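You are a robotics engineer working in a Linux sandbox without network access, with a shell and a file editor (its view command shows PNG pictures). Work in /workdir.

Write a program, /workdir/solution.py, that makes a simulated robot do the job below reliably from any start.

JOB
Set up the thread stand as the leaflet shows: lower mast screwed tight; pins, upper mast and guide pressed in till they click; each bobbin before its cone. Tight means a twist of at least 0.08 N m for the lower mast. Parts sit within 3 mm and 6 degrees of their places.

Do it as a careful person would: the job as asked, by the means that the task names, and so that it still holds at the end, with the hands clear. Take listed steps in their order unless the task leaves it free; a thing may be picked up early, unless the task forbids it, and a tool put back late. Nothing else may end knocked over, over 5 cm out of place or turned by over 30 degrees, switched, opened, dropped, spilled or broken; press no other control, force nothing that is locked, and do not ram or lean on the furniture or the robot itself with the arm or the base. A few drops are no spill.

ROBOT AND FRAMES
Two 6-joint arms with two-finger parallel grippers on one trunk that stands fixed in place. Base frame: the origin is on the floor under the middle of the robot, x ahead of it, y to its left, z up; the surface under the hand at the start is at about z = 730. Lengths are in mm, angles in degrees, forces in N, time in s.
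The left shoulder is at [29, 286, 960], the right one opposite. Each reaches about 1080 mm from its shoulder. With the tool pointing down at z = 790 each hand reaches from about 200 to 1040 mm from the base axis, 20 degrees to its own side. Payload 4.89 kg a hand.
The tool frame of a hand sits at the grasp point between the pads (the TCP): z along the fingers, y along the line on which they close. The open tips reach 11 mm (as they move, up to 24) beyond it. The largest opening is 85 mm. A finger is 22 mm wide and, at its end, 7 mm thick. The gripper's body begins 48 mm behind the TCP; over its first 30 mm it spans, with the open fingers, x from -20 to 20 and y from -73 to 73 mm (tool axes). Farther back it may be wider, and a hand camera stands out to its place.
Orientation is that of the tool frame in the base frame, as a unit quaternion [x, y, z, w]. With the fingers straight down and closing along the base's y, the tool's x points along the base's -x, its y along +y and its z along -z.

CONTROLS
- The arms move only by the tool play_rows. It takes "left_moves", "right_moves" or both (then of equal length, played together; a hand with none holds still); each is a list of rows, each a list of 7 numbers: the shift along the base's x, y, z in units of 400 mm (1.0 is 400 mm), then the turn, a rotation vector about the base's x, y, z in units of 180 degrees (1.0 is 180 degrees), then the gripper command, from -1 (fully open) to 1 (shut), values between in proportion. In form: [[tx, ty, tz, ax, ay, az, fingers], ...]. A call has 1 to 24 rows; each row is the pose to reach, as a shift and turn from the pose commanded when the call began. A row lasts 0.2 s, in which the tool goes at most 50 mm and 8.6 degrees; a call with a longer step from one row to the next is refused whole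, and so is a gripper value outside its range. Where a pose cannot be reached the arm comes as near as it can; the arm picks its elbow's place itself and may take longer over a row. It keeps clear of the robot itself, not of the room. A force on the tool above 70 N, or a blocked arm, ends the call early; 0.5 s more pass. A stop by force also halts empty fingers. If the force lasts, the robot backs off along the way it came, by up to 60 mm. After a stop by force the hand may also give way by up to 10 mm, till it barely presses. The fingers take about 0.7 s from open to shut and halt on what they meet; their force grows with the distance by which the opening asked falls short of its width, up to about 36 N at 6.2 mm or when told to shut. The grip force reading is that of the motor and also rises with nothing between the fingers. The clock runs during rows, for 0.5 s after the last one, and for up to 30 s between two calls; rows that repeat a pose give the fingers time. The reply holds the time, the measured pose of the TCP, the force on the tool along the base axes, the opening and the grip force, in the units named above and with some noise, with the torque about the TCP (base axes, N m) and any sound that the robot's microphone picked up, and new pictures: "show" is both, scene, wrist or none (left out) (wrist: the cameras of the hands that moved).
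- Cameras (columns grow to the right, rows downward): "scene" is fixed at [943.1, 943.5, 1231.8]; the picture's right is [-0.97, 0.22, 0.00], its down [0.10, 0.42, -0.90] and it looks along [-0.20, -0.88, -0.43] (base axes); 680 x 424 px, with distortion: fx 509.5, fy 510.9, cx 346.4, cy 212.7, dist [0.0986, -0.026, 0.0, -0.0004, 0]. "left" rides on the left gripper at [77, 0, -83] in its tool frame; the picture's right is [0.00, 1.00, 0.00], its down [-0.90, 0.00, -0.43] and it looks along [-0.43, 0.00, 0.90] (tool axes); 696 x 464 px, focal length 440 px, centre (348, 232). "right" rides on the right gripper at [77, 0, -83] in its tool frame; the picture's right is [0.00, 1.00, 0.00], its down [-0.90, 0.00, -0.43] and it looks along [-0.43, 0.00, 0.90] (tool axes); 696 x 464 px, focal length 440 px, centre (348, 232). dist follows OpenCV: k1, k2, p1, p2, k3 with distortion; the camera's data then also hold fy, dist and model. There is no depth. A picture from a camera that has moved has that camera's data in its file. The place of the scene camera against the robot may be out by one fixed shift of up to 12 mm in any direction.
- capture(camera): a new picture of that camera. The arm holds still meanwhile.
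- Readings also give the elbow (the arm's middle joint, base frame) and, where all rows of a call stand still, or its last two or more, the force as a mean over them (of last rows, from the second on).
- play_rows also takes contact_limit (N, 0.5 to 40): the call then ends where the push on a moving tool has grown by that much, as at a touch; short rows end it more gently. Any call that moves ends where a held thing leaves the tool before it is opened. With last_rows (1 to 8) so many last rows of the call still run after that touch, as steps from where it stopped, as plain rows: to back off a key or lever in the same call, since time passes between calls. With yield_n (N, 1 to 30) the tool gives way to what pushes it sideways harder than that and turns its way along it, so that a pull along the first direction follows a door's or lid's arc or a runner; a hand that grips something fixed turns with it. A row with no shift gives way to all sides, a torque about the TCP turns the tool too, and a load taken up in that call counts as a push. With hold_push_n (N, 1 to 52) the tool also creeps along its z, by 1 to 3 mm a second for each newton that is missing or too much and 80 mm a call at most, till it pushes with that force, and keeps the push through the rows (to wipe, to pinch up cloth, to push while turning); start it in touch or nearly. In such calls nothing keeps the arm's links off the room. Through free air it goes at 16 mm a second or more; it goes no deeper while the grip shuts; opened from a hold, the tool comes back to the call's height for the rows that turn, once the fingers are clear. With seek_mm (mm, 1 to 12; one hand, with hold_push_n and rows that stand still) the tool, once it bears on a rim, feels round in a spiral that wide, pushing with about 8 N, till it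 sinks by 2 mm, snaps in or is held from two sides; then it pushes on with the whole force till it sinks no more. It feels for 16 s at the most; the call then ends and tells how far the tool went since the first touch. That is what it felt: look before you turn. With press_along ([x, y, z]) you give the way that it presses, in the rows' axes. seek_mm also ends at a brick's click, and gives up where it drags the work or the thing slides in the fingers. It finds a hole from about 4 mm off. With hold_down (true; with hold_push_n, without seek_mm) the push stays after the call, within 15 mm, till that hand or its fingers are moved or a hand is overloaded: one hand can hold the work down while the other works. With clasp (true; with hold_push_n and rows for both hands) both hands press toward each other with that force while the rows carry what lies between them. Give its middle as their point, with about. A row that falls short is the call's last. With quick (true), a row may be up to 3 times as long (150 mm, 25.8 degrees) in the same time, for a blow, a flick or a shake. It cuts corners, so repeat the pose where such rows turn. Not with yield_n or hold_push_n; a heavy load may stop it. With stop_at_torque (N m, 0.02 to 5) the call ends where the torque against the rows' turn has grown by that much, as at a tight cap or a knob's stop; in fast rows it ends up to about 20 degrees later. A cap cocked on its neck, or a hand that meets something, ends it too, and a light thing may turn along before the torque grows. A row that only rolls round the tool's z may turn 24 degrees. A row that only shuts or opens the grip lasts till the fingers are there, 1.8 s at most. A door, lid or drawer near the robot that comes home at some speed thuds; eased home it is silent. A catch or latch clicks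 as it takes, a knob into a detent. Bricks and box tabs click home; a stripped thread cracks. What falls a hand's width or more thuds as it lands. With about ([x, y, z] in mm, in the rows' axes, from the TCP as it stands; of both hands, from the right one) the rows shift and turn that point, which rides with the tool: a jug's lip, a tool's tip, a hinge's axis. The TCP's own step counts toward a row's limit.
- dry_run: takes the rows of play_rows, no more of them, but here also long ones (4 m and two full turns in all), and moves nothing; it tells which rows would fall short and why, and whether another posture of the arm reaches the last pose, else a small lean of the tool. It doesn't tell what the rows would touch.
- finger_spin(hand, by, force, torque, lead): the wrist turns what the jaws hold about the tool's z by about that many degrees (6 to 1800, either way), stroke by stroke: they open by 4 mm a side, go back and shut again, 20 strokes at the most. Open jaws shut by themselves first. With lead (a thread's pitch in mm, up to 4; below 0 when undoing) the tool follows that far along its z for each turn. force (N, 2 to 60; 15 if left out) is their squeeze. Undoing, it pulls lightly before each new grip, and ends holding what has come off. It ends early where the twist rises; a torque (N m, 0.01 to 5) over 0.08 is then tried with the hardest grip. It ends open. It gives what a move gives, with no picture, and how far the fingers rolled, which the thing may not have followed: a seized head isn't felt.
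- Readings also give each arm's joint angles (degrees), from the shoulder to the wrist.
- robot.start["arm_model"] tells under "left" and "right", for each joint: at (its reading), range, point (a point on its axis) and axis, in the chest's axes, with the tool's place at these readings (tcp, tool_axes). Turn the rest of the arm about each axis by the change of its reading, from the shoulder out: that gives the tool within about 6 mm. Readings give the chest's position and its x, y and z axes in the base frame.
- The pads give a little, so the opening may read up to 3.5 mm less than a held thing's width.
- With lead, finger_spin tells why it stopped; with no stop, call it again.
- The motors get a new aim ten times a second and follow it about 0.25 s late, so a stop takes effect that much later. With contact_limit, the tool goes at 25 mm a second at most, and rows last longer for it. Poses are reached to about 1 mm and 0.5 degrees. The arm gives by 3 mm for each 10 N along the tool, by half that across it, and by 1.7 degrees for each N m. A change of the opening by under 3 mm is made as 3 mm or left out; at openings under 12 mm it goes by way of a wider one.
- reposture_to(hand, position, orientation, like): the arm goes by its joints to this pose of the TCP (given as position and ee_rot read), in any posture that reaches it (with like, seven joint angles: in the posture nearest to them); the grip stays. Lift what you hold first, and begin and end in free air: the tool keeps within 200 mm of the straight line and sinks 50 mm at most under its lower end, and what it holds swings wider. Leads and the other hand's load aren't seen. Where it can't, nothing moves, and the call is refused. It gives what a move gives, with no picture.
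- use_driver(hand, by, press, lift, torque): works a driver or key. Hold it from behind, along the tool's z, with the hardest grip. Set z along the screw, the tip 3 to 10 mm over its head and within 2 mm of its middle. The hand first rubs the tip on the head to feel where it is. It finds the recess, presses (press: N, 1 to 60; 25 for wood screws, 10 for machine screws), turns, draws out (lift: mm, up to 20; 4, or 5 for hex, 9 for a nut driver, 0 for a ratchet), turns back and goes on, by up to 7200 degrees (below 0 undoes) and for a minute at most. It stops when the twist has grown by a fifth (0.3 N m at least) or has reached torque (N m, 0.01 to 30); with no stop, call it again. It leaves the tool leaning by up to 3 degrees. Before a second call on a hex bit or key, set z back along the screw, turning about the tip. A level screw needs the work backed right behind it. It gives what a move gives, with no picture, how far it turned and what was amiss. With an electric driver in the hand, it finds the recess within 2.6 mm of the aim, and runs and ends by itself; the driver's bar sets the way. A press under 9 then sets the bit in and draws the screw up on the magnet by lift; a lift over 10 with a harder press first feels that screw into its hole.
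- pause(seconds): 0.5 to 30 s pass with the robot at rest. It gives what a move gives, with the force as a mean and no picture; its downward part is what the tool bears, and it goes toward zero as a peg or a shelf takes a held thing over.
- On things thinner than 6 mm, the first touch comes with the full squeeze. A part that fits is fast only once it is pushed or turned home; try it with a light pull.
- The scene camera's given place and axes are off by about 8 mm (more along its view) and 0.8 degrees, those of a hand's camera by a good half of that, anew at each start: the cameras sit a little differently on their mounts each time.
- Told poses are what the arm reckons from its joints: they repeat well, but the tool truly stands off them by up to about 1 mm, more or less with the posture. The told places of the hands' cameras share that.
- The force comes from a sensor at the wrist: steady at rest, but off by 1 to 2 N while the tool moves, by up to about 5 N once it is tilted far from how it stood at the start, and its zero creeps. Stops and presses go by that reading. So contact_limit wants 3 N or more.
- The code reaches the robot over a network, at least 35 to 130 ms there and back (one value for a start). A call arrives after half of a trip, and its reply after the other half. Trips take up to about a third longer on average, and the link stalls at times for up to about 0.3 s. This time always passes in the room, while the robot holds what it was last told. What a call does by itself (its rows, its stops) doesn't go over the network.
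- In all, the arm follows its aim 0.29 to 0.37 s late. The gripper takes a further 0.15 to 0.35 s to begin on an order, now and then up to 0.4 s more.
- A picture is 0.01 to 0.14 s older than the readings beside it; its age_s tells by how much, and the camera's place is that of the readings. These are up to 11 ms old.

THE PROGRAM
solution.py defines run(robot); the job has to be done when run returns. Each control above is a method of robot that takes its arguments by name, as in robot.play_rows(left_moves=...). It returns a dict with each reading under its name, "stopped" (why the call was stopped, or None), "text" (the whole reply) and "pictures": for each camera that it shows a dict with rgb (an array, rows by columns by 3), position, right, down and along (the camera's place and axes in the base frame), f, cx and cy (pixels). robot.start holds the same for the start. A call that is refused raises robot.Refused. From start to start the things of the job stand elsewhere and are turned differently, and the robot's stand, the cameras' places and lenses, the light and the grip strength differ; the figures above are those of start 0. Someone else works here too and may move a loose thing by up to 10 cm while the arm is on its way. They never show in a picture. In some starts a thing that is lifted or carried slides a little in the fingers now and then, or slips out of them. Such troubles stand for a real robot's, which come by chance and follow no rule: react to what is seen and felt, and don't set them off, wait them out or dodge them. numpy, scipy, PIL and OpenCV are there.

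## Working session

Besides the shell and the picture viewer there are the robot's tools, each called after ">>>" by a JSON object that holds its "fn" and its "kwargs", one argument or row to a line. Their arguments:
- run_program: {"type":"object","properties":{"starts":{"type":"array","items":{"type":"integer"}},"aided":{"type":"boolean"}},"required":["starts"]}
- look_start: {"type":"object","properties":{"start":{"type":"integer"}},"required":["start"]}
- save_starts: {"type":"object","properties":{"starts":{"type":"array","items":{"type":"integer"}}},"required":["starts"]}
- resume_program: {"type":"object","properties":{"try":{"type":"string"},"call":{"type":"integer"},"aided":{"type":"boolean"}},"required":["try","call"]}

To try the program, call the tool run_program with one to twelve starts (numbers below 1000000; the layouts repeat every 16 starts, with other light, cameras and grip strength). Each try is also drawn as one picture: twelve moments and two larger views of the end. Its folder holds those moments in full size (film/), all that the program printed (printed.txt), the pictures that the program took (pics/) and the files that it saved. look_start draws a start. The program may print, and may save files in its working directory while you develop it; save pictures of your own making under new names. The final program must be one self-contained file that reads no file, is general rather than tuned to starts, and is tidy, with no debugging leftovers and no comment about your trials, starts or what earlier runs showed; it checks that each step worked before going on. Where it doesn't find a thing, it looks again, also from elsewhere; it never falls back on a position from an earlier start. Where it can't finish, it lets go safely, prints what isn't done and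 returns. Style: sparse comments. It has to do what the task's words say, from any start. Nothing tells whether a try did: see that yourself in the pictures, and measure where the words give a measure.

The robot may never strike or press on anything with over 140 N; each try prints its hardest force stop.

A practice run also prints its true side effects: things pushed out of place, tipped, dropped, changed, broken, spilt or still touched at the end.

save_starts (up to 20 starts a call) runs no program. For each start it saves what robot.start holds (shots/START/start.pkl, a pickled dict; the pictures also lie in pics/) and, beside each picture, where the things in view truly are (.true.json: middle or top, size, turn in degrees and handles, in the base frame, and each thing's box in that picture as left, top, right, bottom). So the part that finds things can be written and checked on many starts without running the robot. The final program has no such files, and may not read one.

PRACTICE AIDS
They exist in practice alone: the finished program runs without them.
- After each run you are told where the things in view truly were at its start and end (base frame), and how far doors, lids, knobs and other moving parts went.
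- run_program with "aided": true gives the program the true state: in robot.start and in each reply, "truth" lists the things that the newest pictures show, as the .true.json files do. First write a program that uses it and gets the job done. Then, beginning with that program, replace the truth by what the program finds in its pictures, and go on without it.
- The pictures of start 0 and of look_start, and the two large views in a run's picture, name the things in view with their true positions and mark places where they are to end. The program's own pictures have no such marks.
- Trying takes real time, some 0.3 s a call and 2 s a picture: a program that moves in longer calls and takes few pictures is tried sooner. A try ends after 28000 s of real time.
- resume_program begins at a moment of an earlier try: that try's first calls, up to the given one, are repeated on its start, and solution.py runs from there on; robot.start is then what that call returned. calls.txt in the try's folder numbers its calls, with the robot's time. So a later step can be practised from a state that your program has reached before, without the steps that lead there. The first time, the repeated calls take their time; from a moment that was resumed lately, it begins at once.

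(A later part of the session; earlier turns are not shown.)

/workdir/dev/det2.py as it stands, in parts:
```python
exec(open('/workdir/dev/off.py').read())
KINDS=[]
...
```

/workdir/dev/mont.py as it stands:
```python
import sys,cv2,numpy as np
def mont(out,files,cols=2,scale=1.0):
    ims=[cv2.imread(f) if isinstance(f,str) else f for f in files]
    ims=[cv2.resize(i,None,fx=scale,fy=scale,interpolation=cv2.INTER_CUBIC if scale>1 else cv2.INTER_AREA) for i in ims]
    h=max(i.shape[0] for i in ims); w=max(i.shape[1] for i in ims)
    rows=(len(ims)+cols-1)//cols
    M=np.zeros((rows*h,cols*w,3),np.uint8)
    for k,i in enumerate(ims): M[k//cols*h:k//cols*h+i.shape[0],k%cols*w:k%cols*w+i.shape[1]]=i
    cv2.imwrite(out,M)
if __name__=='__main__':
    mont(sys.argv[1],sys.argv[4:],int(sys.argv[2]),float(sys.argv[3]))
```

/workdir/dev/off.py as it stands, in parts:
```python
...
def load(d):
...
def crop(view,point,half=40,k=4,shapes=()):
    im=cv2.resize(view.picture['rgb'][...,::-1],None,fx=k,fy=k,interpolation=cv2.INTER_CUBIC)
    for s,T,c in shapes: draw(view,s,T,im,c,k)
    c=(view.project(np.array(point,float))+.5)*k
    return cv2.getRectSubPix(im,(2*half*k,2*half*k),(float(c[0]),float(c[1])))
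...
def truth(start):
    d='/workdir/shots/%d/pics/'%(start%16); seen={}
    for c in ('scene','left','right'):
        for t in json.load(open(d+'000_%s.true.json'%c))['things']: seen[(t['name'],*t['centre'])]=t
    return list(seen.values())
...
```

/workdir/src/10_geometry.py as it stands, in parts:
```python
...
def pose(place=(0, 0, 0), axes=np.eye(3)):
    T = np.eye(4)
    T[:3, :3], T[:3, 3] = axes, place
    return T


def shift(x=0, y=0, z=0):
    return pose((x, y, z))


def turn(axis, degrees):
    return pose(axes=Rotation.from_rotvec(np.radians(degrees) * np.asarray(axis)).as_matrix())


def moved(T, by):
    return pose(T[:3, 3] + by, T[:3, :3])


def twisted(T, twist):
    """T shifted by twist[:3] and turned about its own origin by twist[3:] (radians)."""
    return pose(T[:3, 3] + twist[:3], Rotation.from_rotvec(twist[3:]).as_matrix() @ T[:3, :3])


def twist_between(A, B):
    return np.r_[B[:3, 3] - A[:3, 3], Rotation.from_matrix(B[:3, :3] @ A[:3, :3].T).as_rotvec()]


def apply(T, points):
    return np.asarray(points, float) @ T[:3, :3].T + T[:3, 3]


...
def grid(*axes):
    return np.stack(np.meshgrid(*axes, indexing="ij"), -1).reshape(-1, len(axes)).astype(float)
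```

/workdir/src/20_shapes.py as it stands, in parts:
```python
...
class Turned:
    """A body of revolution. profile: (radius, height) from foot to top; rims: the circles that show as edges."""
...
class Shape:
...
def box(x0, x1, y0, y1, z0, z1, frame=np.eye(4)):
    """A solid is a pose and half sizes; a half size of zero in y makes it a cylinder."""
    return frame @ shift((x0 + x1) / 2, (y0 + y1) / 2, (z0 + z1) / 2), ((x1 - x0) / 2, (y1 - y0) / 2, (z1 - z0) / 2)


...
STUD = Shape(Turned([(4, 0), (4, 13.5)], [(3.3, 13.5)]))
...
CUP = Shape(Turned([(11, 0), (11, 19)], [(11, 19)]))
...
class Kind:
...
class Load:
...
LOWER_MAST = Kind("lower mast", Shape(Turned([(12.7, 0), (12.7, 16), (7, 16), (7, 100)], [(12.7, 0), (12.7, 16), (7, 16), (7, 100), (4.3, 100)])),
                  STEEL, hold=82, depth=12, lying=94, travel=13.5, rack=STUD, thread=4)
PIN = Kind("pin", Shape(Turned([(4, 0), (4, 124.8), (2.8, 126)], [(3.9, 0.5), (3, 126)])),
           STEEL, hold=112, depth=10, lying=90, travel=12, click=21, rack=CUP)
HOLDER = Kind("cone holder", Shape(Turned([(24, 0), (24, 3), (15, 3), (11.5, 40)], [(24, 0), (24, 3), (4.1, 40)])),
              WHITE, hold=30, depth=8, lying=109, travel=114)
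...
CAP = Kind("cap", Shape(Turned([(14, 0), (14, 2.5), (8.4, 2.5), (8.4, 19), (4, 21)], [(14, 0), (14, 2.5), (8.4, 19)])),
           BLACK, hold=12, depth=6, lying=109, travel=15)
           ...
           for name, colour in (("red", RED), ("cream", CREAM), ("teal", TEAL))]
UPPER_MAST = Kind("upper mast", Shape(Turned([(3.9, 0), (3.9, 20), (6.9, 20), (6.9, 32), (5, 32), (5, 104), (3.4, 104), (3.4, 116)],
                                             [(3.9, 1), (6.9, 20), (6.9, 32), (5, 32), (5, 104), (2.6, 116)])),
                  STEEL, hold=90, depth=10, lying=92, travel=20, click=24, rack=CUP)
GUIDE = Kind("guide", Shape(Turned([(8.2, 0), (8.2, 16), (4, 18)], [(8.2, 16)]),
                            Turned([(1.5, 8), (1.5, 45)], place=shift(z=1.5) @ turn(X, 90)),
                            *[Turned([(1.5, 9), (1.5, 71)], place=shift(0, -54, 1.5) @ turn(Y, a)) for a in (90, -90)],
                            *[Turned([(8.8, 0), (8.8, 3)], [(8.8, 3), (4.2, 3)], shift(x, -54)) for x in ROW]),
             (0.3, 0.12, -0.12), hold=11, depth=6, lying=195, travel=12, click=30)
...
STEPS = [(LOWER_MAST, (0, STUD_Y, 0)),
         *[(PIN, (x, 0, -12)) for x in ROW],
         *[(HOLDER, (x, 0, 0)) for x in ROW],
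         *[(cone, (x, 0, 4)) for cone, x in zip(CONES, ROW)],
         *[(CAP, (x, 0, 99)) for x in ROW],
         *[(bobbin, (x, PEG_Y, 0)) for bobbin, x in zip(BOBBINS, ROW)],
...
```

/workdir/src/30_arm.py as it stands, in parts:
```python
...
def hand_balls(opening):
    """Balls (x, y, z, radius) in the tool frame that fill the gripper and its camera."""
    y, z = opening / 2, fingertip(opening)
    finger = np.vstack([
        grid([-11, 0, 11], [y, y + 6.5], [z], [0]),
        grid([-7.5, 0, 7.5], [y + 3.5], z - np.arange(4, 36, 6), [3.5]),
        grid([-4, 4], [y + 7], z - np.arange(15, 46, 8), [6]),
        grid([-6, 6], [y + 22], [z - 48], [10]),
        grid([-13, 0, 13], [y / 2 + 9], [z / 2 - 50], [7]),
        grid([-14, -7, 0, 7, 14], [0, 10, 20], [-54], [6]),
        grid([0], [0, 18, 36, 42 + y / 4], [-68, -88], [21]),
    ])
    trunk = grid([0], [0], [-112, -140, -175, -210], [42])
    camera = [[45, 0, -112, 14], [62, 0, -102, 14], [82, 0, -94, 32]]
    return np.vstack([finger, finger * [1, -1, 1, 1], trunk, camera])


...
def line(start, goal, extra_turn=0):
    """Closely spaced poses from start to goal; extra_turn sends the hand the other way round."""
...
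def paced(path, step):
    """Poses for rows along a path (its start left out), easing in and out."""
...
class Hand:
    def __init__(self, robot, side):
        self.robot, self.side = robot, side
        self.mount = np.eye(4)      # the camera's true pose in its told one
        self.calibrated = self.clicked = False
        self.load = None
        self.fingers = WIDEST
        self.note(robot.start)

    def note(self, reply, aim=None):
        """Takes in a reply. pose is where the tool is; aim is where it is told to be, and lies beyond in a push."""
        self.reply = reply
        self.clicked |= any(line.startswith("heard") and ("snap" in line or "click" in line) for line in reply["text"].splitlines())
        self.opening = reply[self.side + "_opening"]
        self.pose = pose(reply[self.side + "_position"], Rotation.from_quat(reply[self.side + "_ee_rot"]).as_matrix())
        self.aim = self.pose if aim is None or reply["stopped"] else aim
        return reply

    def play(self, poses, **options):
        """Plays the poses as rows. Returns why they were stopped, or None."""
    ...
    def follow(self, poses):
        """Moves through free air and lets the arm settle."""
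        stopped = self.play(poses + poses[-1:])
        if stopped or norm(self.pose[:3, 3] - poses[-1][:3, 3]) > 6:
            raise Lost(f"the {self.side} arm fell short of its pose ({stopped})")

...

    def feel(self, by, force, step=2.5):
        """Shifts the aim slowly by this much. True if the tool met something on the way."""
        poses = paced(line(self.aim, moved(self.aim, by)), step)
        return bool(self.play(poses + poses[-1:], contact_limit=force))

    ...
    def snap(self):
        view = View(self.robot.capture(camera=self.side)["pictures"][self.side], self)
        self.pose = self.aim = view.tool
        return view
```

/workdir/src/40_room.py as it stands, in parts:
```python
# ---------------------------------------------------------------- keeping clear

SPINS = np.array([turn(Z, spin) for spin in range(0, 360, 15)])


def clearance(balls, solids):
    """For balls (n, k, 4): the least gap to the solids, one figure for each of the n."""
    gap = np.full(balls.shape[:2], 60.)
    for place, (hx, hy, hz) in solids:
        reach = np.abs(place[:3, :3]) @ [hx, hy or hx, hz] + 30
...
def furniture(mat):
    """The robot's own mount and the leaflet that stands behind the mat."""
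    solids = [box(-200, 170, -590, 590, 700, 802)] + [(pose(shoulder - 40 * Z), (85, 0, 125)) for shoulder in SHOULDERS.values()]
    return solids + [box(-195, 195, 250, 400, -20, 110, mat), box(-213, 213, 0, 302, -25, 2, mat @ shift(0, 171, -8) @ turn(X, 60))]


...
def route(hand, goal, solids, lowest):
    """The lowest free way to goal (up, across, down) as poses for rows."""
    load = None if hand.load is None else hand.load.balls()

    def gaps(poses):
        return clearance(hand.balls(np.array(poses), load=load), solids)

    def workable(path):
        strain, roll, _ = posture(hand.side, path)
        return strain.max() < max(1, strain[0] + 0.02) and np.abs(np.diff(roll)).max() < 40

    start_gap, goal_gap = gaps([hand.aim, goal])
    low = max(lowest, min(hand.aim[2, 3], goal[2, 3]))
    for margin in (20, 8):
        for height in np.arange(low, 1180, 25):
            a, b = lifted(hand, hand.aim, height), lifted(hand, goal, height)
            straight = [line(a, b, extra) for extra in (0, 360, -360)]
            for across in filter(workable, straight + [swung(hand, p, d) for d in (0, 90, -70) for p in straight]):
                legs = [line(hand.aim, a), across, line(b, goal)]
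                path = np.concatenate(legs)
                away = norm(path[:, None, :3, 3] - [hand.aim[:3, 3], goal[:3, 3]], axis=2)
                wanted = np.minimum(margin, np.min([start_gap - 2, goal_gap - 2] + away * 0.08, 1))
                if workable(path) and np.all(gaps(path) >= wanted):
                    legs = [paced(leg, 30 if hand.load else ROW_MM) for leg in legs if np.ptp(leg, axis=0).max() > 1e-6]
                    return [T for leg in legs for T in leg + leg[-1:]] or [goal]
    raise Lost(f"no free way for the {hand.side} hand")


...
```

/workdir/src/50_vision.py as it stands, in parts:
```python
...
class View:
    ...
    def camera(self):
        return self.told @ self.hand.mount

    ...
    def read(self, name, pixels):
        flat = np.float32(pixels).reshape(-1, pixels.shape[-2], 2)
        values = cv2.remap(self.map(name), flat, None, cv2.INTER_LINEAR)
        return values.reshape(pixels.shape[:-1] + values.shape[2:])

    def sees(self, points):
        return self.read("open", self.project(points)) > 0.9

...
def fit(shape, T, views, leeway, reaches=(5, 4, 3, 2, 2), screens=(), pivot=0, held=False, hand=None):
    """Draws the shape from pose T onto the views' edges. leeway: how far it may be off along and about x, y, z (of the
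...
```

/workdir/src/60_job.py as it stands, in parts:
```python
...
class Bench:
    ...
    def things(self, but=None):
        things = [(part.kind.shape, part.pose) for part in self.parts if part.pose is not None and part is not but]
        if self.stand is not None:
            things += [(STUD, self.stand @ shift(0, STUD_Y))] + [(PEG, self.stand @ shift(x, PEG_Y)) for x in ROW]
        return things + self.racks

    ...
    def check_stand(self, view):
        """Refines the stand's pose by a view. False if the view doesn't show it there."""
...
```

View /workdir/pics/tops.png

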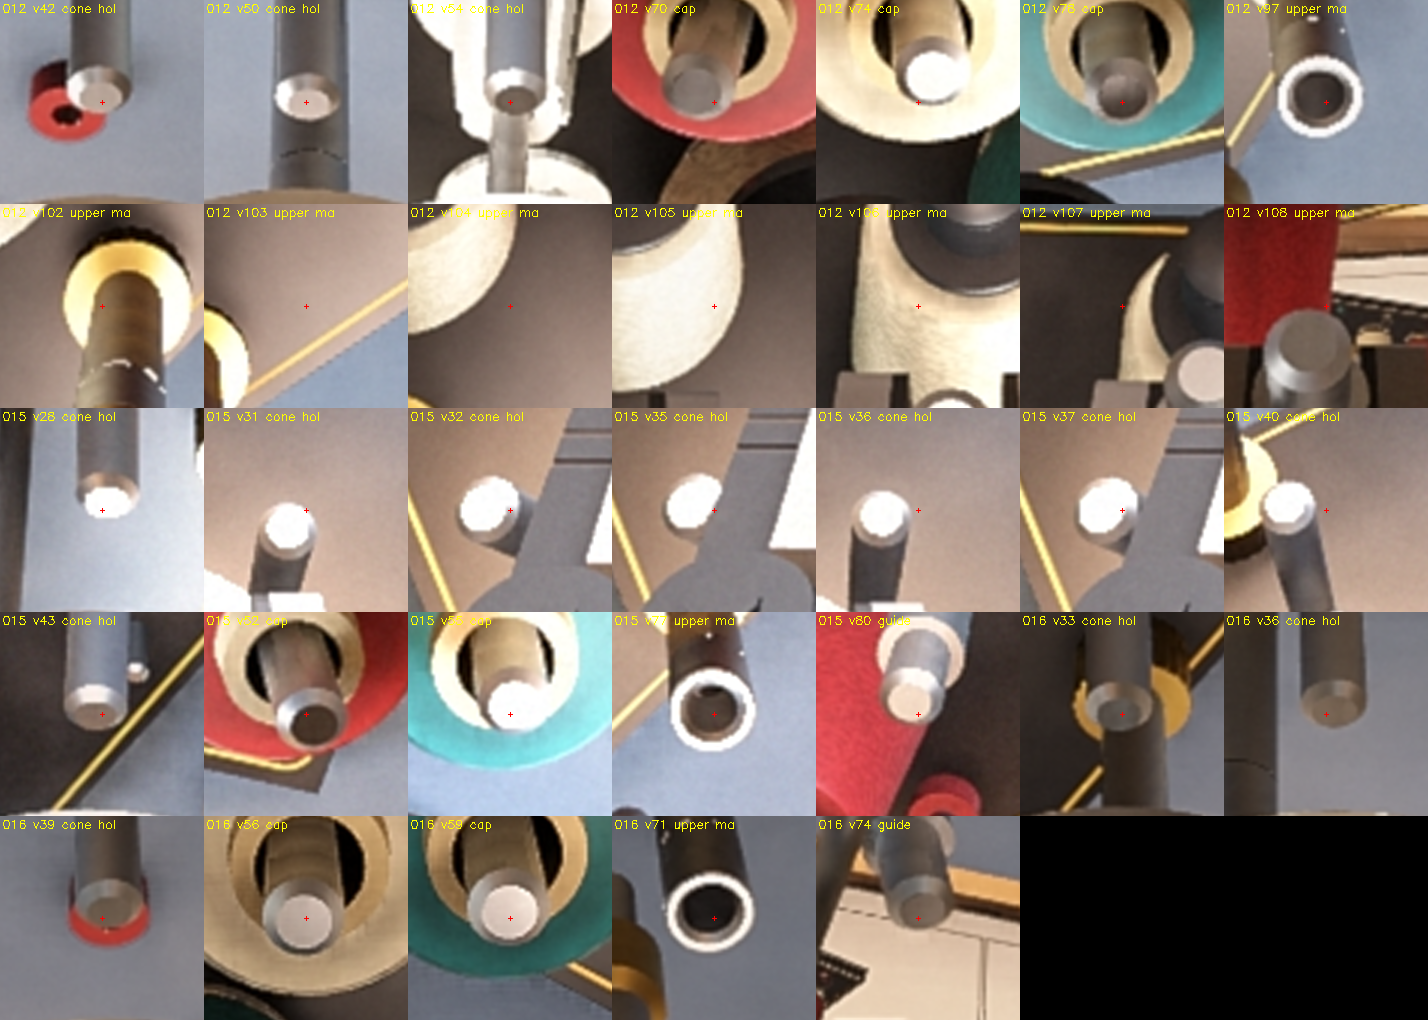

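```bash
cd /workdir; cat >> dev/off.py <<'E'
def state(j,v):
    j.stand=v.rec['stand']
    for p,(T,s) in zip(j.parts,v.rec['parts']): p.pose,p.seated=T,s
    j.racks=[(CUP if c else STUD,T) for c,T in v.rec['racks']]
    j.hand=v.hand; ld=v.rec['load']; j.hand.load=ld and Load(j.parts[ld[0]],ld[1],ld[2])
def sheet(name,ims,cols):
    ims=ims+[np.zeros_like(ims[0])]*(-len(ims)%cols)
    cv2.imwrite('/workdir/pics/'+name,np.vstack([np.hstack(ims[i:i+cols]) for i in range(0,len(ims),cols)]))
E
cat > /tmp/a6.py <<'E'
exec(open('/workdir/dev/off.py').read())
SH={PIN:Shape(Turned([(4,0),(4,124.7),(2.7,126)],[(3.9,0.5),(4,124.7),(2.7,126)])),LOWER_MAST:LOWER_MAST.shape,
UPPER_MAST:Shape(Turned([(3.9, 0), (3.9, 20), (6.9, 20), (6.9, 32), (5, 32), (5, 104), (3.4, 104), (3.4, 115),(2.3,116)],[(3.9, 1), (6.9, 20), (6.9, 32), (5, 32), (5, 104), (3.4,115),(2.3, 116)]))}
ims=[]
for d in ('012_start0','015_start1','016_start13'):
    j,V,r=load('runs/'+d)
    for i,v in enumerate(V):
        if v.rec['load'] is None or v.rec['stand'] is None or (d[:3]=='012' and i>100): continue
        state(j,v); k=j.hand.load.part.kind
        if k not in (HOLDER,CAP,UPPER_MAST,GUIDE): continue
        at=apply(inv(j.stand),(v.tool@j.hand.load.inside)[:3,3])
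        if abs(at[0])>130 or abs(at[1])>100 or at[2]<100: continue
        c=[(norm(np.array(s[:2])-at[:2]),s) for kk,s in STEPS if kk is k]; s=min(c)[1]
        j.check_stand(v); print()
        e=apply(j.stand,np.array(s)+k.travel*Z)
        post=min((p for p in j.parts if p.pose is not None and p.kind in SH),key=lambda p:norm(apply(p.pose,p.kind.shape.top*Z)-e))
        T0=j.stand@shift(s[0],s[1],{PIN:-12,LOWER_MAST:1,UPPER_MAST:81}[post.kind]); shape=SH[post.kind]
        screens=j.things(post)+[(k.shape,v.tool@j.hand.load.inside)]
        t=time.time()
        F=[fit(shape,T0@turn(X,a)@turn(Y,b),[v],(.3,.3,.3,1,1,1),(6,4,3,2),screens) for a,b in grid(*[np.arange(-2.4,2.5,1.2)]*2)]
        F.sort(key=lambda f:-f[1]); top=lambda T:apply(inv(j.stand),apply(T,shape.top*Z))-np.array(s)-k.travel*Z
        alt=[f for f in F if norm(top(f[0])-top(F[0][0]))>0.8]
        T,sup=fit(shape,F[0][0],[v],(.3,.3,.3,1,1,1),(3,2,2),screens)
        print(d[:3],i,k.name,'%.2f'%sup,top(T).round(1),'best',round(F[0][1],2),top(F[0][0]).round(1),'alt',alt and (round(alt[0][1],2),top(alt[0][0]).round(1)),'%.1fs'%(time.time()-t))
        im=crop(v,e,34,3,[(shape,T,(0,0,255))])
        cv2.putText(im,d[:3]+' v%d %s'%(i,k.name[:8]),(2,12),0,.4,(0,255,255),1); ims.append(im)
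sheet('tops2.png',ims,7)
E
python3 /tmp/a6.py | grep -v stand
```

```text
012 42 cone holder 0.83 [-0.1 -0.6 -0. ] best 0.83 [-0.1 -0.6 -0. ] alt (np.float64(0.61), array([-0.3,  2.6, -0. ])) 0.2s
012 50 cone holder 0.79 [-0.2  0.8 -0. ] best 0.79 [-0.2  0.8 -0. ] alt (np.float64(0.65), array([ 0.4,  7.4, -0.2])) 0.2s
012 54 cone holder 0.86 [ 0.2 -0.7 -0.1] best 0.86 [ 0.2 -0.7 -0.1] alt (np.float64(0.71), array([ 3.7, -0.7, -0. ])) 0.2s
012 70 cap 0.84 [-1.6 -1.6 -0. ] best 0.84 [-1.6 -1.6 -0. ] alt (np.float64(0.56), array([-6.8,  0.2, -0.2])) 0.2s
012 74 cap 0.84 [-1.6  2.7 -0. ] best 0.84 [-1.6  2.7 -0. ] alt (np.float64(0.53), array([-1.2,  3.7, -0.1])) 0.2s
012 78 cap 0.88 [ 0.1 -0.4 -0. ] best 0.88 [ 0.1 -0.5 -0. ] alt (np.float64(0.56), array([ 2.5,  3.6, -0.1])) 0.2s
012 97 upper mast 0.87 [ 0.1 -0.8  0. ] best 0.87 [ 0.1 -0.8  0. ] alt (np.float64(0.77), array([-1.8, -2.1,  0. ])) 0.2s
015 28 cone holder 0.91 [-1.3  0.4 -0. ] best 0.92 [-1.3  0.5 -0. ] alt (np.float64(0.73), array([-6.2, -0.7, -0.2])) 0.2s
015 31 cone holder 0.77 [-3.8 -1.  -0. ] best 0.77 [-3.8 -1.  -0.1] alt (np.float64(0.57), array([-5. , -2.5, -0.1])) 0.2s
015 32 cone holder 0.70 [-2.6  2.1 -0.1] best 0.7 [-2.7  2.1 -0.1] alt (np.float64(0.37), array([ 1.9,  6.6, -0.2])) 0.1s
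015 35 cone holder 0.39 [-8.1  4.5 -0.3] best 0.27 [-7.1  4.9 -0.3] alt (0, array([-2.6,  5.3, -0.1])) 0.0s
015 36 cone holder 0.82 [-5.   1.6 -0.1] best 0.82 [-5.   1.6 -0.1] alt (np.float64(0.47), array([-7.4, -2.9, -0.3])) 0.2s
015 37 cone holder 0.43 [-6.9  3.7 -0.2] best 0.47 [-7.   3.2 -0.2] alt (np.float64(0.37), array([-6.2,  4.8, -0.2])) 0.1s
015 40 cone holder 0.84 [-4.5  3.3 -0.1] best 0.84 [-4.5  3.2 -0.1] alt (np.float64(0.53), array([-5.1,  1.3, -0.1])) 0.2s
015 43 cone holder 0.92 [-1.   0.7  0.1] best 0.92 [-0.9  0.7  0.1] alt (np.float64(0.76), array([ 3.4,  3. , -0.1])) 0.2s
015 52 cap 0.85 [-1.4  1.3 -0. ] best 0.86 [-1.4  1.4 -0. ] alt (np.float64(0.6), array([ 3.1, -5.9, -0.2])) 0.2s
015 55 cap 0.67 [-0.7  0.8  0. ] best 0.67 [-0.7  0.8 -0. ] alt (np.float64(0.53), array([-6.1,  0.1, -0.1])) 0.2s
015 77 upper mast 0.85 [-0.3  0.2 -0. ] best 0.84 [-0.3  0.3 -0. ] alt (np.float64(0.75), array([-1.8, -1.7, -0. ])) 0.2s
015 80 guide 0.84 [-0.3  1.4  0.1] best 0.83 [-0.3  1.4  0. ] alt (np.float64(0.72), array([0.9, 2.7, 0. ])) 0.3s
016 33 cone holder 0.89 [-0.4 -0.  -0. ] best 0.9 [-0.4 -0.1 -0. ] alt (np.float64(0.68), array([-2.9, -1.5, -0. ])) 0.2s
016 36 cone holder 0.89 [-0.7 -0.6 -0.1] best 0.89 [-0.7 -0.6 -0.1] alt (np.float64(0.69), array([ 0.8, -5.4, -0.1])) 0.2s
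016 39 cone holder 0.92 [-0.7 -0.1 -0. ] best 0.92 [-0.7 -0.1 -0. ] alt (np.float64(0.74), array([-0.,  3., -0.])) 0.2s
016 56 cap 0.93 [ 0.2 -0.2 -0. ] best 0.93 [ 0.2 -0.2 -0. ] alt (np.float64(0.58), array([-1.7, -0.7, -0. ])) 0.2s
016 59 cap 0.93 [-0.1 -0.5  0. ] best 0.93 [-0.1 -0.5  0. ] alt (np.float64(0.56), array([-1.7, -1.8, -0. ])) 0.2s
016 71 upper mast 0.85 [-0.3 -1.   0. ] best 0.85 [-0.2 -1.   0. ] alt (np.float64(0.77), array([-0.1,  2.1, -0.1])) 0.2s
016 74 guide 0.80 [-0.2 -1.1 -0. ] best 0.8 [-0.2 -1.1  0. ] alt (np.float64(0.64), array([ 0.7, -2.7, -0. ])) 0.3s
```

View /workdir/pics/tops2.png

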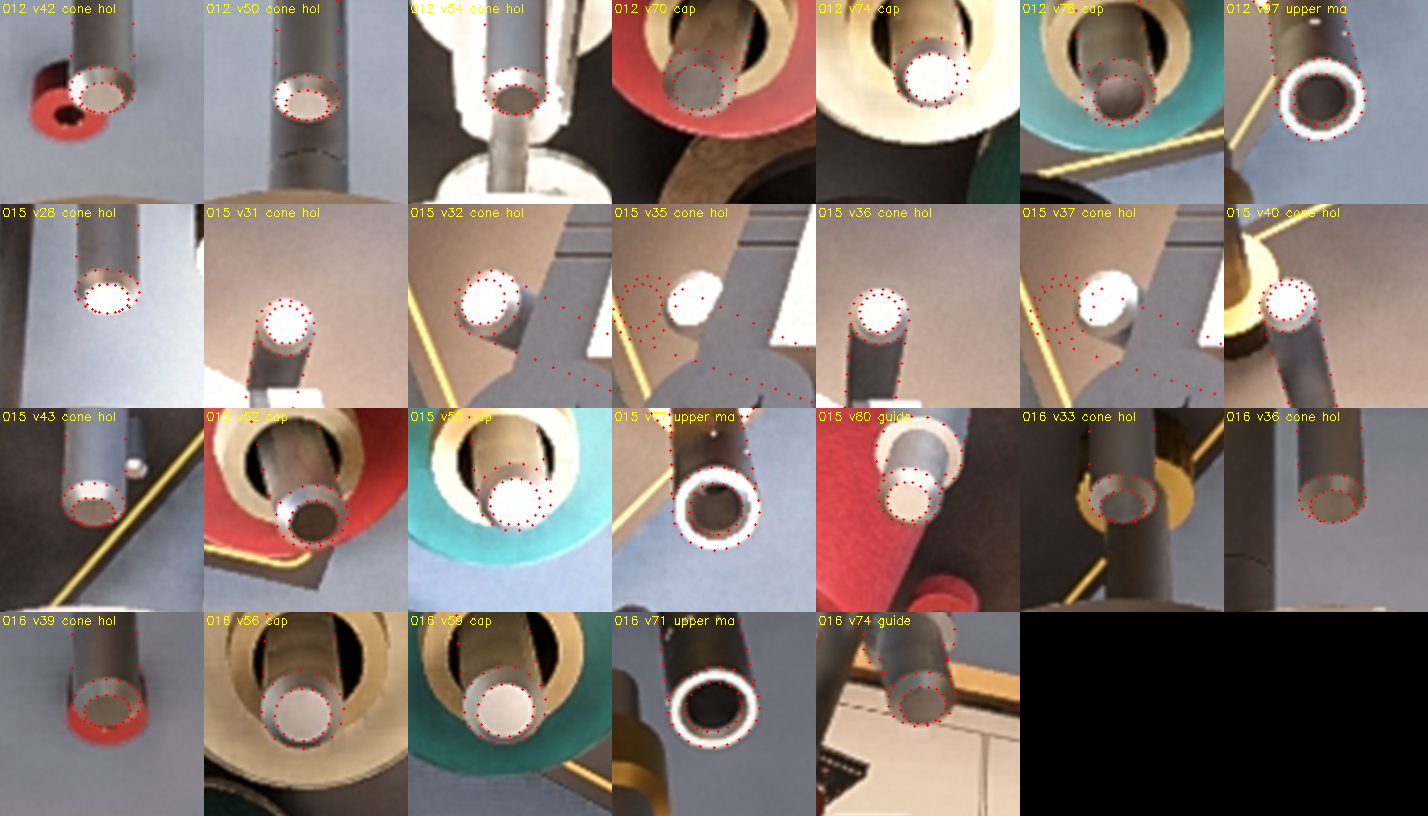

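```bash
cd /workdir; python3 - <<'E'
exec(open('/workdir/dev/off.py').read())
mont('pics/room.png',['shots/%d/pics/000_scene.png'%s for s in (13,1,3,6)],2,1.0)
E
```

```text
(no output)
```

View /workdir/pics/room.png

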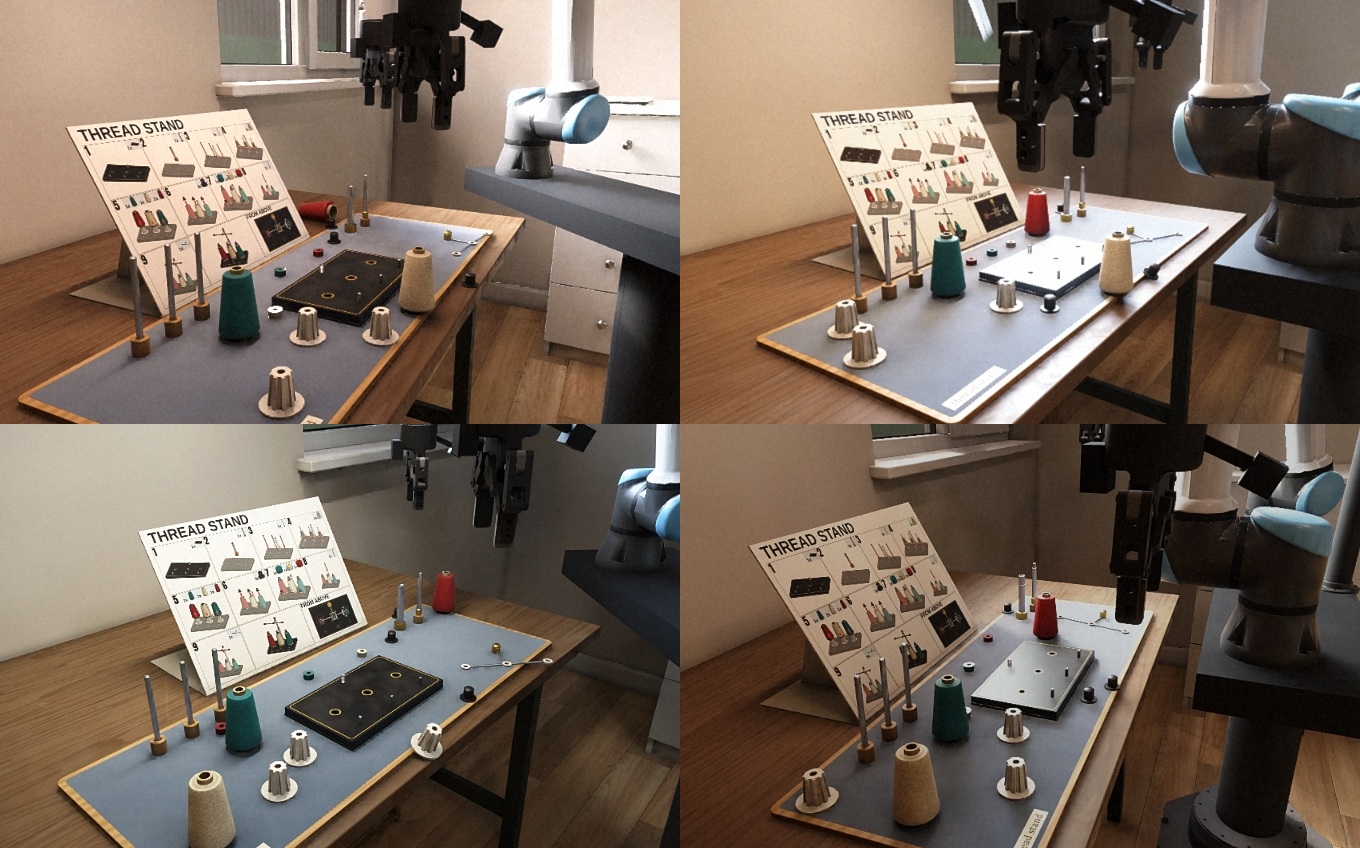

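```bash
cd /workdir; python3 - <<'E'
exec(open('/workdir/dev/off.py').read())
def ray(s,px):
    p=pickle.load(open('shots/%d/start.pkl'%s,'rb'))['pictures']['scene']
    K=np.array([[p['f'],0,p['cx']],[0,p.get('fy',p['f']),p['cy']],[0,0,1]])
    x,y=cv2.undistortPoints(np.float64([[px]]),K,np.float64(p.get('dist',[0]*5)))[0,0]
    return np.array(p['position']),x*np.array(p['right'])+y*np.array(p['down'])+np.array(p['along'])
for s,px in ((13,(392,140)),(1,(1103-680,140)),(6,(1030-680,520-424)),(3,(590,600-424))):
    b=[t for t in truth(s) if 'base' in t['name']][0]
    yaw=-135 if s in(13,3) else -90
    M=shift(*b['centre'][:2],739)@turn(Z,yaw)@shift(0,24)
    o,d=ray(s,px); o=apply(inv(M),o); d=d@M[:3,:3]
    print(s,b['centre'],'corner',(o+d*(570-o[1])/d[1]).round(), 'robot',apply(inv(M),[0,0,960]).round(),'right park',apply(inv(M),[343,-703,1130]).round())
    if s==13:
        for px in ((545,345),(600,372),(520,322)):
            o,d=ray(s,px); p=o+d*(0-o[2])/d[2]; print('  floor',p.round(),apply(inv(M),p).round())
E
```

```text
13 [725.0, 53.0, 754.0] corner [1594.  570.  -23.] robot [ 550. -499.  221.] right park [805. 240. 391.]
  floor [-332. -764.    0.] [1325. -194. -739.]
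  floor [-394. -550.    0.] [1218. -389. -739.]
  floor [-356. -955.    0.] [1478.  -76. -739.]
1 [424.0, 554.0, 754.0] corner [1462.  570.   36.] robot [ 554. -448.  221.] right park [1257. -105.  391.]
6 [425.0, 550.0, 754.0] corner [1455.  570.    4.] robot [ 550. -449.  221.] right park [1253. -106.  391.]
3 [747.0, 93.0, 754.0] corner [2981.  570. -901.] robot [ 594. -486.  221.] right park [849. 253. 391.]
```

```bash
cd /workdir; cp -r src /tmp/src_before_017; python3 - <<'E'
import re
def sub(f,a,b,n=1):
    s=open(f).read(); assert s.count(a)>=1,(f,a); assert n!=1 or s.count(a)==1,(f,a,s.count(a)); open(f,'w').write(s.replace(a,b))
f='src/20_shapes.py'
sub(f,'''PIN = Kind("pin", Shape(Turned([(4, 0), (4, 124.8), (2.8, 126)], [(3.9, 0.5), (3, 126)])),''',
'''PIN = Kind("pin", Shape(Turned([(4, 0), (4, 124.7), (2.7, 126)], [(3.9, 0.5), (4, 124.7), (2.7, 126)])),''')
sub(f,'''(3.4, 104), (3.4, 116)],
                                             [(3.9, 1), (6.9, 20), (6.9, 32), (5, 32), (5, 104), (2.6, 116)])),''',
'''(3.4, 104), (3.4, 115), (2.3, 116)],
                                             [(3.9, 1), (6.9, 20), (6.9, 32), (5, 32), (5, 104), (3.4, 115), (2.3, 116)])),''')
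f='src/30_arm.py'
sub(f,'''    trunk = grid([0], [0], [-112, -140, -175, -210], [42])
''','''    flange = np.c_[37 * SPINS[::2, :2, 0], np.tile([-86, 8], (12, 1))]
    trunk = grid([0], [0], [-112, -140, -175, -210], [44])
''')
sub(f,"finger * [1, -1, 1, 1], trunk, camera]","finger * [1, -1, 1, 1], flange, trunk, camera]")
sub(f,'''        self.calibrated = self.clicked = False
''','''        self.bias = np.zeros(6)     # the tool's pose by the last picture, less that by the readings
        self.calibrated = self.clicked = False
''')
sub(f,'''        self.pose = pose(reply[self.side + "_position"], Rotation.from_quat(reply[self.side + "_ee_rot"]).as_matrix())
''','''        self.pose = twisted(pose(reply[self.side + "_position"], Rotation.from_quat(reply[self.side + "_ee_rot"]).as_matrix()), self.bias)
''')
sub(f,'''        """Moves through free air and lets the arm settle."""
        stopped = self.play(poses + poses[-1:])
        if stopped or''','''        """Moves through free air and lets the arm settle. If it meets something, it goes back a little."""
        trail = [self.aim] + poses
        stopped = self.play(poses + poses[-1:])
        if stopped:
            here = np.argmin([norm(twist_between(T, self.pose) * np.repeat([1, 200], 3)) for T in trail])
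            self.play(paced(line(self.aim, trail[max(here - 2, 0)]), 15))
        if stopped or''')
sub(f,'''    def feel(self, by, force, step=2.5):
        """Shifts the aim slowly by this much. True if the tool met something on the way."""
        poses = paced(line(self.aim, moved(self.aim, by)), step)
''','''    def feel(self, by, force, step=2.5, first=0):
        """Shifts the aim slowly by this much, after a first small jump. True if the tool met something on the way."""
        poses = paced(line(moved(self.aim, first), moved(self.aim, first + by)), step)
''')
sub(f,'''        self.pose = self.aim = view.tool
''','''        self.bias += twist_between(self.pose, view.tool)
        self.pose = self.aim = view.tool
''')
f='src/40_room.py'
sub(f,'''SPINS = np.array([turn(Z, spin) for spin in range(0, 360, 15)])


''','')
sub(f,'''# ---------------------------------------------------------------- keeping clear

def''','''# ---------------------------------------------------------------- keeping clear

def''')
sub(f,'''    """The robot's own mount and the leaflet that stands behind the mat."""
''','''    """The robot's own mount, the walls, and the leaflet that stands behind the mat."""
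''')
sub(f,'''    return solids + [box(-195''','''    solids += [box(-2000, 2000, 500, 900, -100, 1500, mat), box(1400, 1800, -2000, 2000, -100, 1500, mat)]
    return solids + [box(-195''')
sub(f,"for margin in (20, 8):","for margin in (20, 8, 2):")
f='src/10_geometry.py'
s=open(f).read().rstrip('\n')+'''


SPINS = np.array([turn(Z, spin) for spin in range(0, 360, 15)])


'''
open(f,'w').write(s)
E
tail -12 src/10_geometry.py; head -8 src/20_shapes.py; head -5 src/40_room.py
```

```text
def aligned(T, axis):
    """T turned the shortest way so that its z lies along axis."""
    return twisted(T, np.r_[0, 0, 0, unit(np.cross(T[:3, 2], axis)) * np.radians(angle(T[:3, 2], axis))])


def grid(*axes):
    return np.stack(np.meshgrid(*axes, indexing="ij"), -1).reshape(-1, len(axes)).astype(float)


SPINS = np.array([turn(Z, spin) for spin in range(0, 360, 15)])


# ---------------------------------------------------------------- the parts

class Turned:
    """A body of revolution. profile: (radius, height) from foot to top; rims: the circles that show as edges."""

    def __init__(self, profile, rims=(), place=np.eye(4)):
        self.radii, self.heights = np.array(profile, float).T
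        self.rims, self.place, self.back = rims, place, inv(place)
# ---------------------------------------------------------------- keeping clear

def clearance(balls, solids):
    """For balls (n, k, 4): the least gap to the solids, one figure for each of the n."""
    gap = np.full(balls.shape[:2], 60.)
```

```bash
cd /workdir; cat > /tmp/a7.py <<'E'
exec(open('/workdir/dev/off.py').read())
for d in ('012_start0','015_start1','016_start13'):
    j,V,r=load('runs/'+d)
    state(j,V[-1]); j.hand.load=None
    for kind,s,first,last in ((LOWER_MAST,(0,54,0),18,66),(PIN,(-80,0,-12),21,27),(PIN,(0,0,-12),24,30)):
      if d[:3]=='012' and kind is PIN: first,last=first+8,last+12
      W=[v for v in V[first:last] if v.hand.side=='left']
      state(j,V[last]); st=j.stand; T0=st@shift(*s)
      part=min((p for p in j.parts if p.pose is not None),key=lambda p:norm(p.pose[:3,3]-T0[:3,3]))
      W=[v for v in W if v.rec['parts'][j.parts.index(part)][1] and v.rec['load'] is None and norm(v.rec['stand'][:3,3]-st[:3,3])<1 and v.sees(apply(T0,[[0,0,kind.shape.top]]))[0]]
      T,sup=fit(kind.shape,T0,W,(1,1,2,1,1,1),(5,4,3,2,2),j.things(part))
      print(d,kind.name,len(W),round(sup,2),'foot',apply(inv(T0),T[:3,3]).round(2),'top',(apply(inv(T0),apply(T,kind.shape.top*Z))).round(2))
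    for i,v in enumerate(V):
        if v.rec['load'] and j.parts[v.rec['load'][0]].kind is UPPER_MAST and i<100: print('   upper view',i,apply(inv(v.rec['stand']),v.camera[:3,3]).round())
E
python3 /tmp/a7.py; grep -o "seat [^O]*OK" runs/015*/printed.txt runs/016*/printed.txt | cut -c1-90
```

```text
012_start0 lower mast 7 0.8 foot [-0.04 -0.07  0.9 ] top [  0.11  -0.66 100.9 ]
012_start0 pin 1 0.81 foot [ 0.01 -0.08 -0.17] top [  0.02  -0.78 125.83]
012_start0 pin 0 0 foot [ 0. -0.  0.] top [  0.  -0. 126.]
   upper view 96 [252. 125. 204.]
   upper view 97 [-58.   1. 298.]
015_start1 lower mast 4 0.82 foot [ 0.66 -0.16  0.06] top [  0.2    0.01 100.06]
015_start1 pin 1 0.84 foot [-0.66  0.43  0.32] top [ -1.33   0.7  126.32]
015_start1 pin 1 0.54 foot [-0.32  0.07  0.03] top [ -2.37  -0.24 126.02]
   upper view 77 [-43.  -1. 303.]
016_start13 lower mast 5 0.76 foot [ 0.22  0.16 -0.23] top [ 0.02 -0.29 99.76]
016_start13 pin 1 0.77 foot [ 0.02 -0.06 -0.11] top [ -0.21  -0.2  125.89]
016_start13 pin 0 0 foot [0. 0. 0.] top [  0.   0. 126.]
   upper view 71 [ -7. -48. 281.]
runs/015_start1/printed.txt:seat 0.83 [-0.3  0.5  0.2]  OK
runs/015_start1/printed.txt:seat 0.84 [-0.3  0.  -0.4]  OK
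runs/015_start1/printed.txt:seat 0.73 [ 0.2 -0.4  0.2]  OK
runs/015_start1/printed.txt:seat 0.76 [-0.1  0.3 -0.2]  OK
runs/015_start1/printed.txt:seat 0.84 [-0.2  0.6 -0. ]  OK
runs/015_start1/printed.txt:seat 0.71 [-0.3  0.3  0.7]  OK
runs/015_start1/printed.txt:seat 0.82 [-0.2  0.6 -0.3]  OK
runs/015_start1/printed.txt:seat 0.77 [ 0.  -0.   0.3]  OK
runs/015_start1/printed.txt:seat 0.83 [0.2 0.7 0.4]  OK
runs/015_start1/printed.txt:seat 0.89 [-0.3  0.3 -0.3]  OK
runs/015_start1/printed.txt:seat 0.88 [ 0.2 -0.3 -0.2]  OK
runs/015_start1/printed.txt:seat 0.88 [ 0.6 -0.2  0. ]  OK
runs/015_start1/printed.txt:seat 0.82 [-0.3  0.5  0. ]  OK
runs/015_start1/printed.txt:seat 0.78 [-0.6  0.6 -0.1]  OK
runs/016_start13/printed.txt:seat 0.85 [ 0.5  0.3 -0.1]  OK
runs/016_start13/printed.txt:seat 0.70 [-0.   0.1  0.2]  OK
runs/016_start13/printed.txt:seat 0.69 [ 0.  0. -0.]  OK
runs/016_start13/printed.txt:seat 0.71 [-0.  -0.  -0.1]  OK
runs/016_start13/printed.txt:seat 0.75 [-0.1  0.1  0.4]  OK
runs/016_start13/printed.txt:seat 0.82 [-0.2 -0.1  0.4]  OK
runs/016_start13/printed.txt:seat 0.85 [-0.2  0.   0.3]  OK
runs/016_start13/printed.txt:seat 0.81 [-0.4  0.3 -0.1]  OK
runs/016_start13/printed.txt:seat 0.84 [ 0.2 -0.2  0.3]  OK
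runs/016_start13/printed.txt:seat 0.85 [-0.3 -0.2 -0.1]  OK
runs/016_start13/printed.txt:seat 0.86 [-0.7  0.1 -0.2]  OK
runs/016_start13/printed.txt:seat 0.94 [-0.5 -0.4  0.1]  OK
runs/016_start13/printed.txt:seat 0.79 [-0.4 -0.2  0. ]  OK
runs/016_start13/printed.txt:seat 0.94 [ 0.6 -0.2 -0. ]  OK
runs/016_start13/printed.txt:seat 0.79 [-0.1 -0.  -0.2]  OK
runs/016_start13/printed.txt:seat 0.68 [ 0.  -0.7 -0.5]  OK
```

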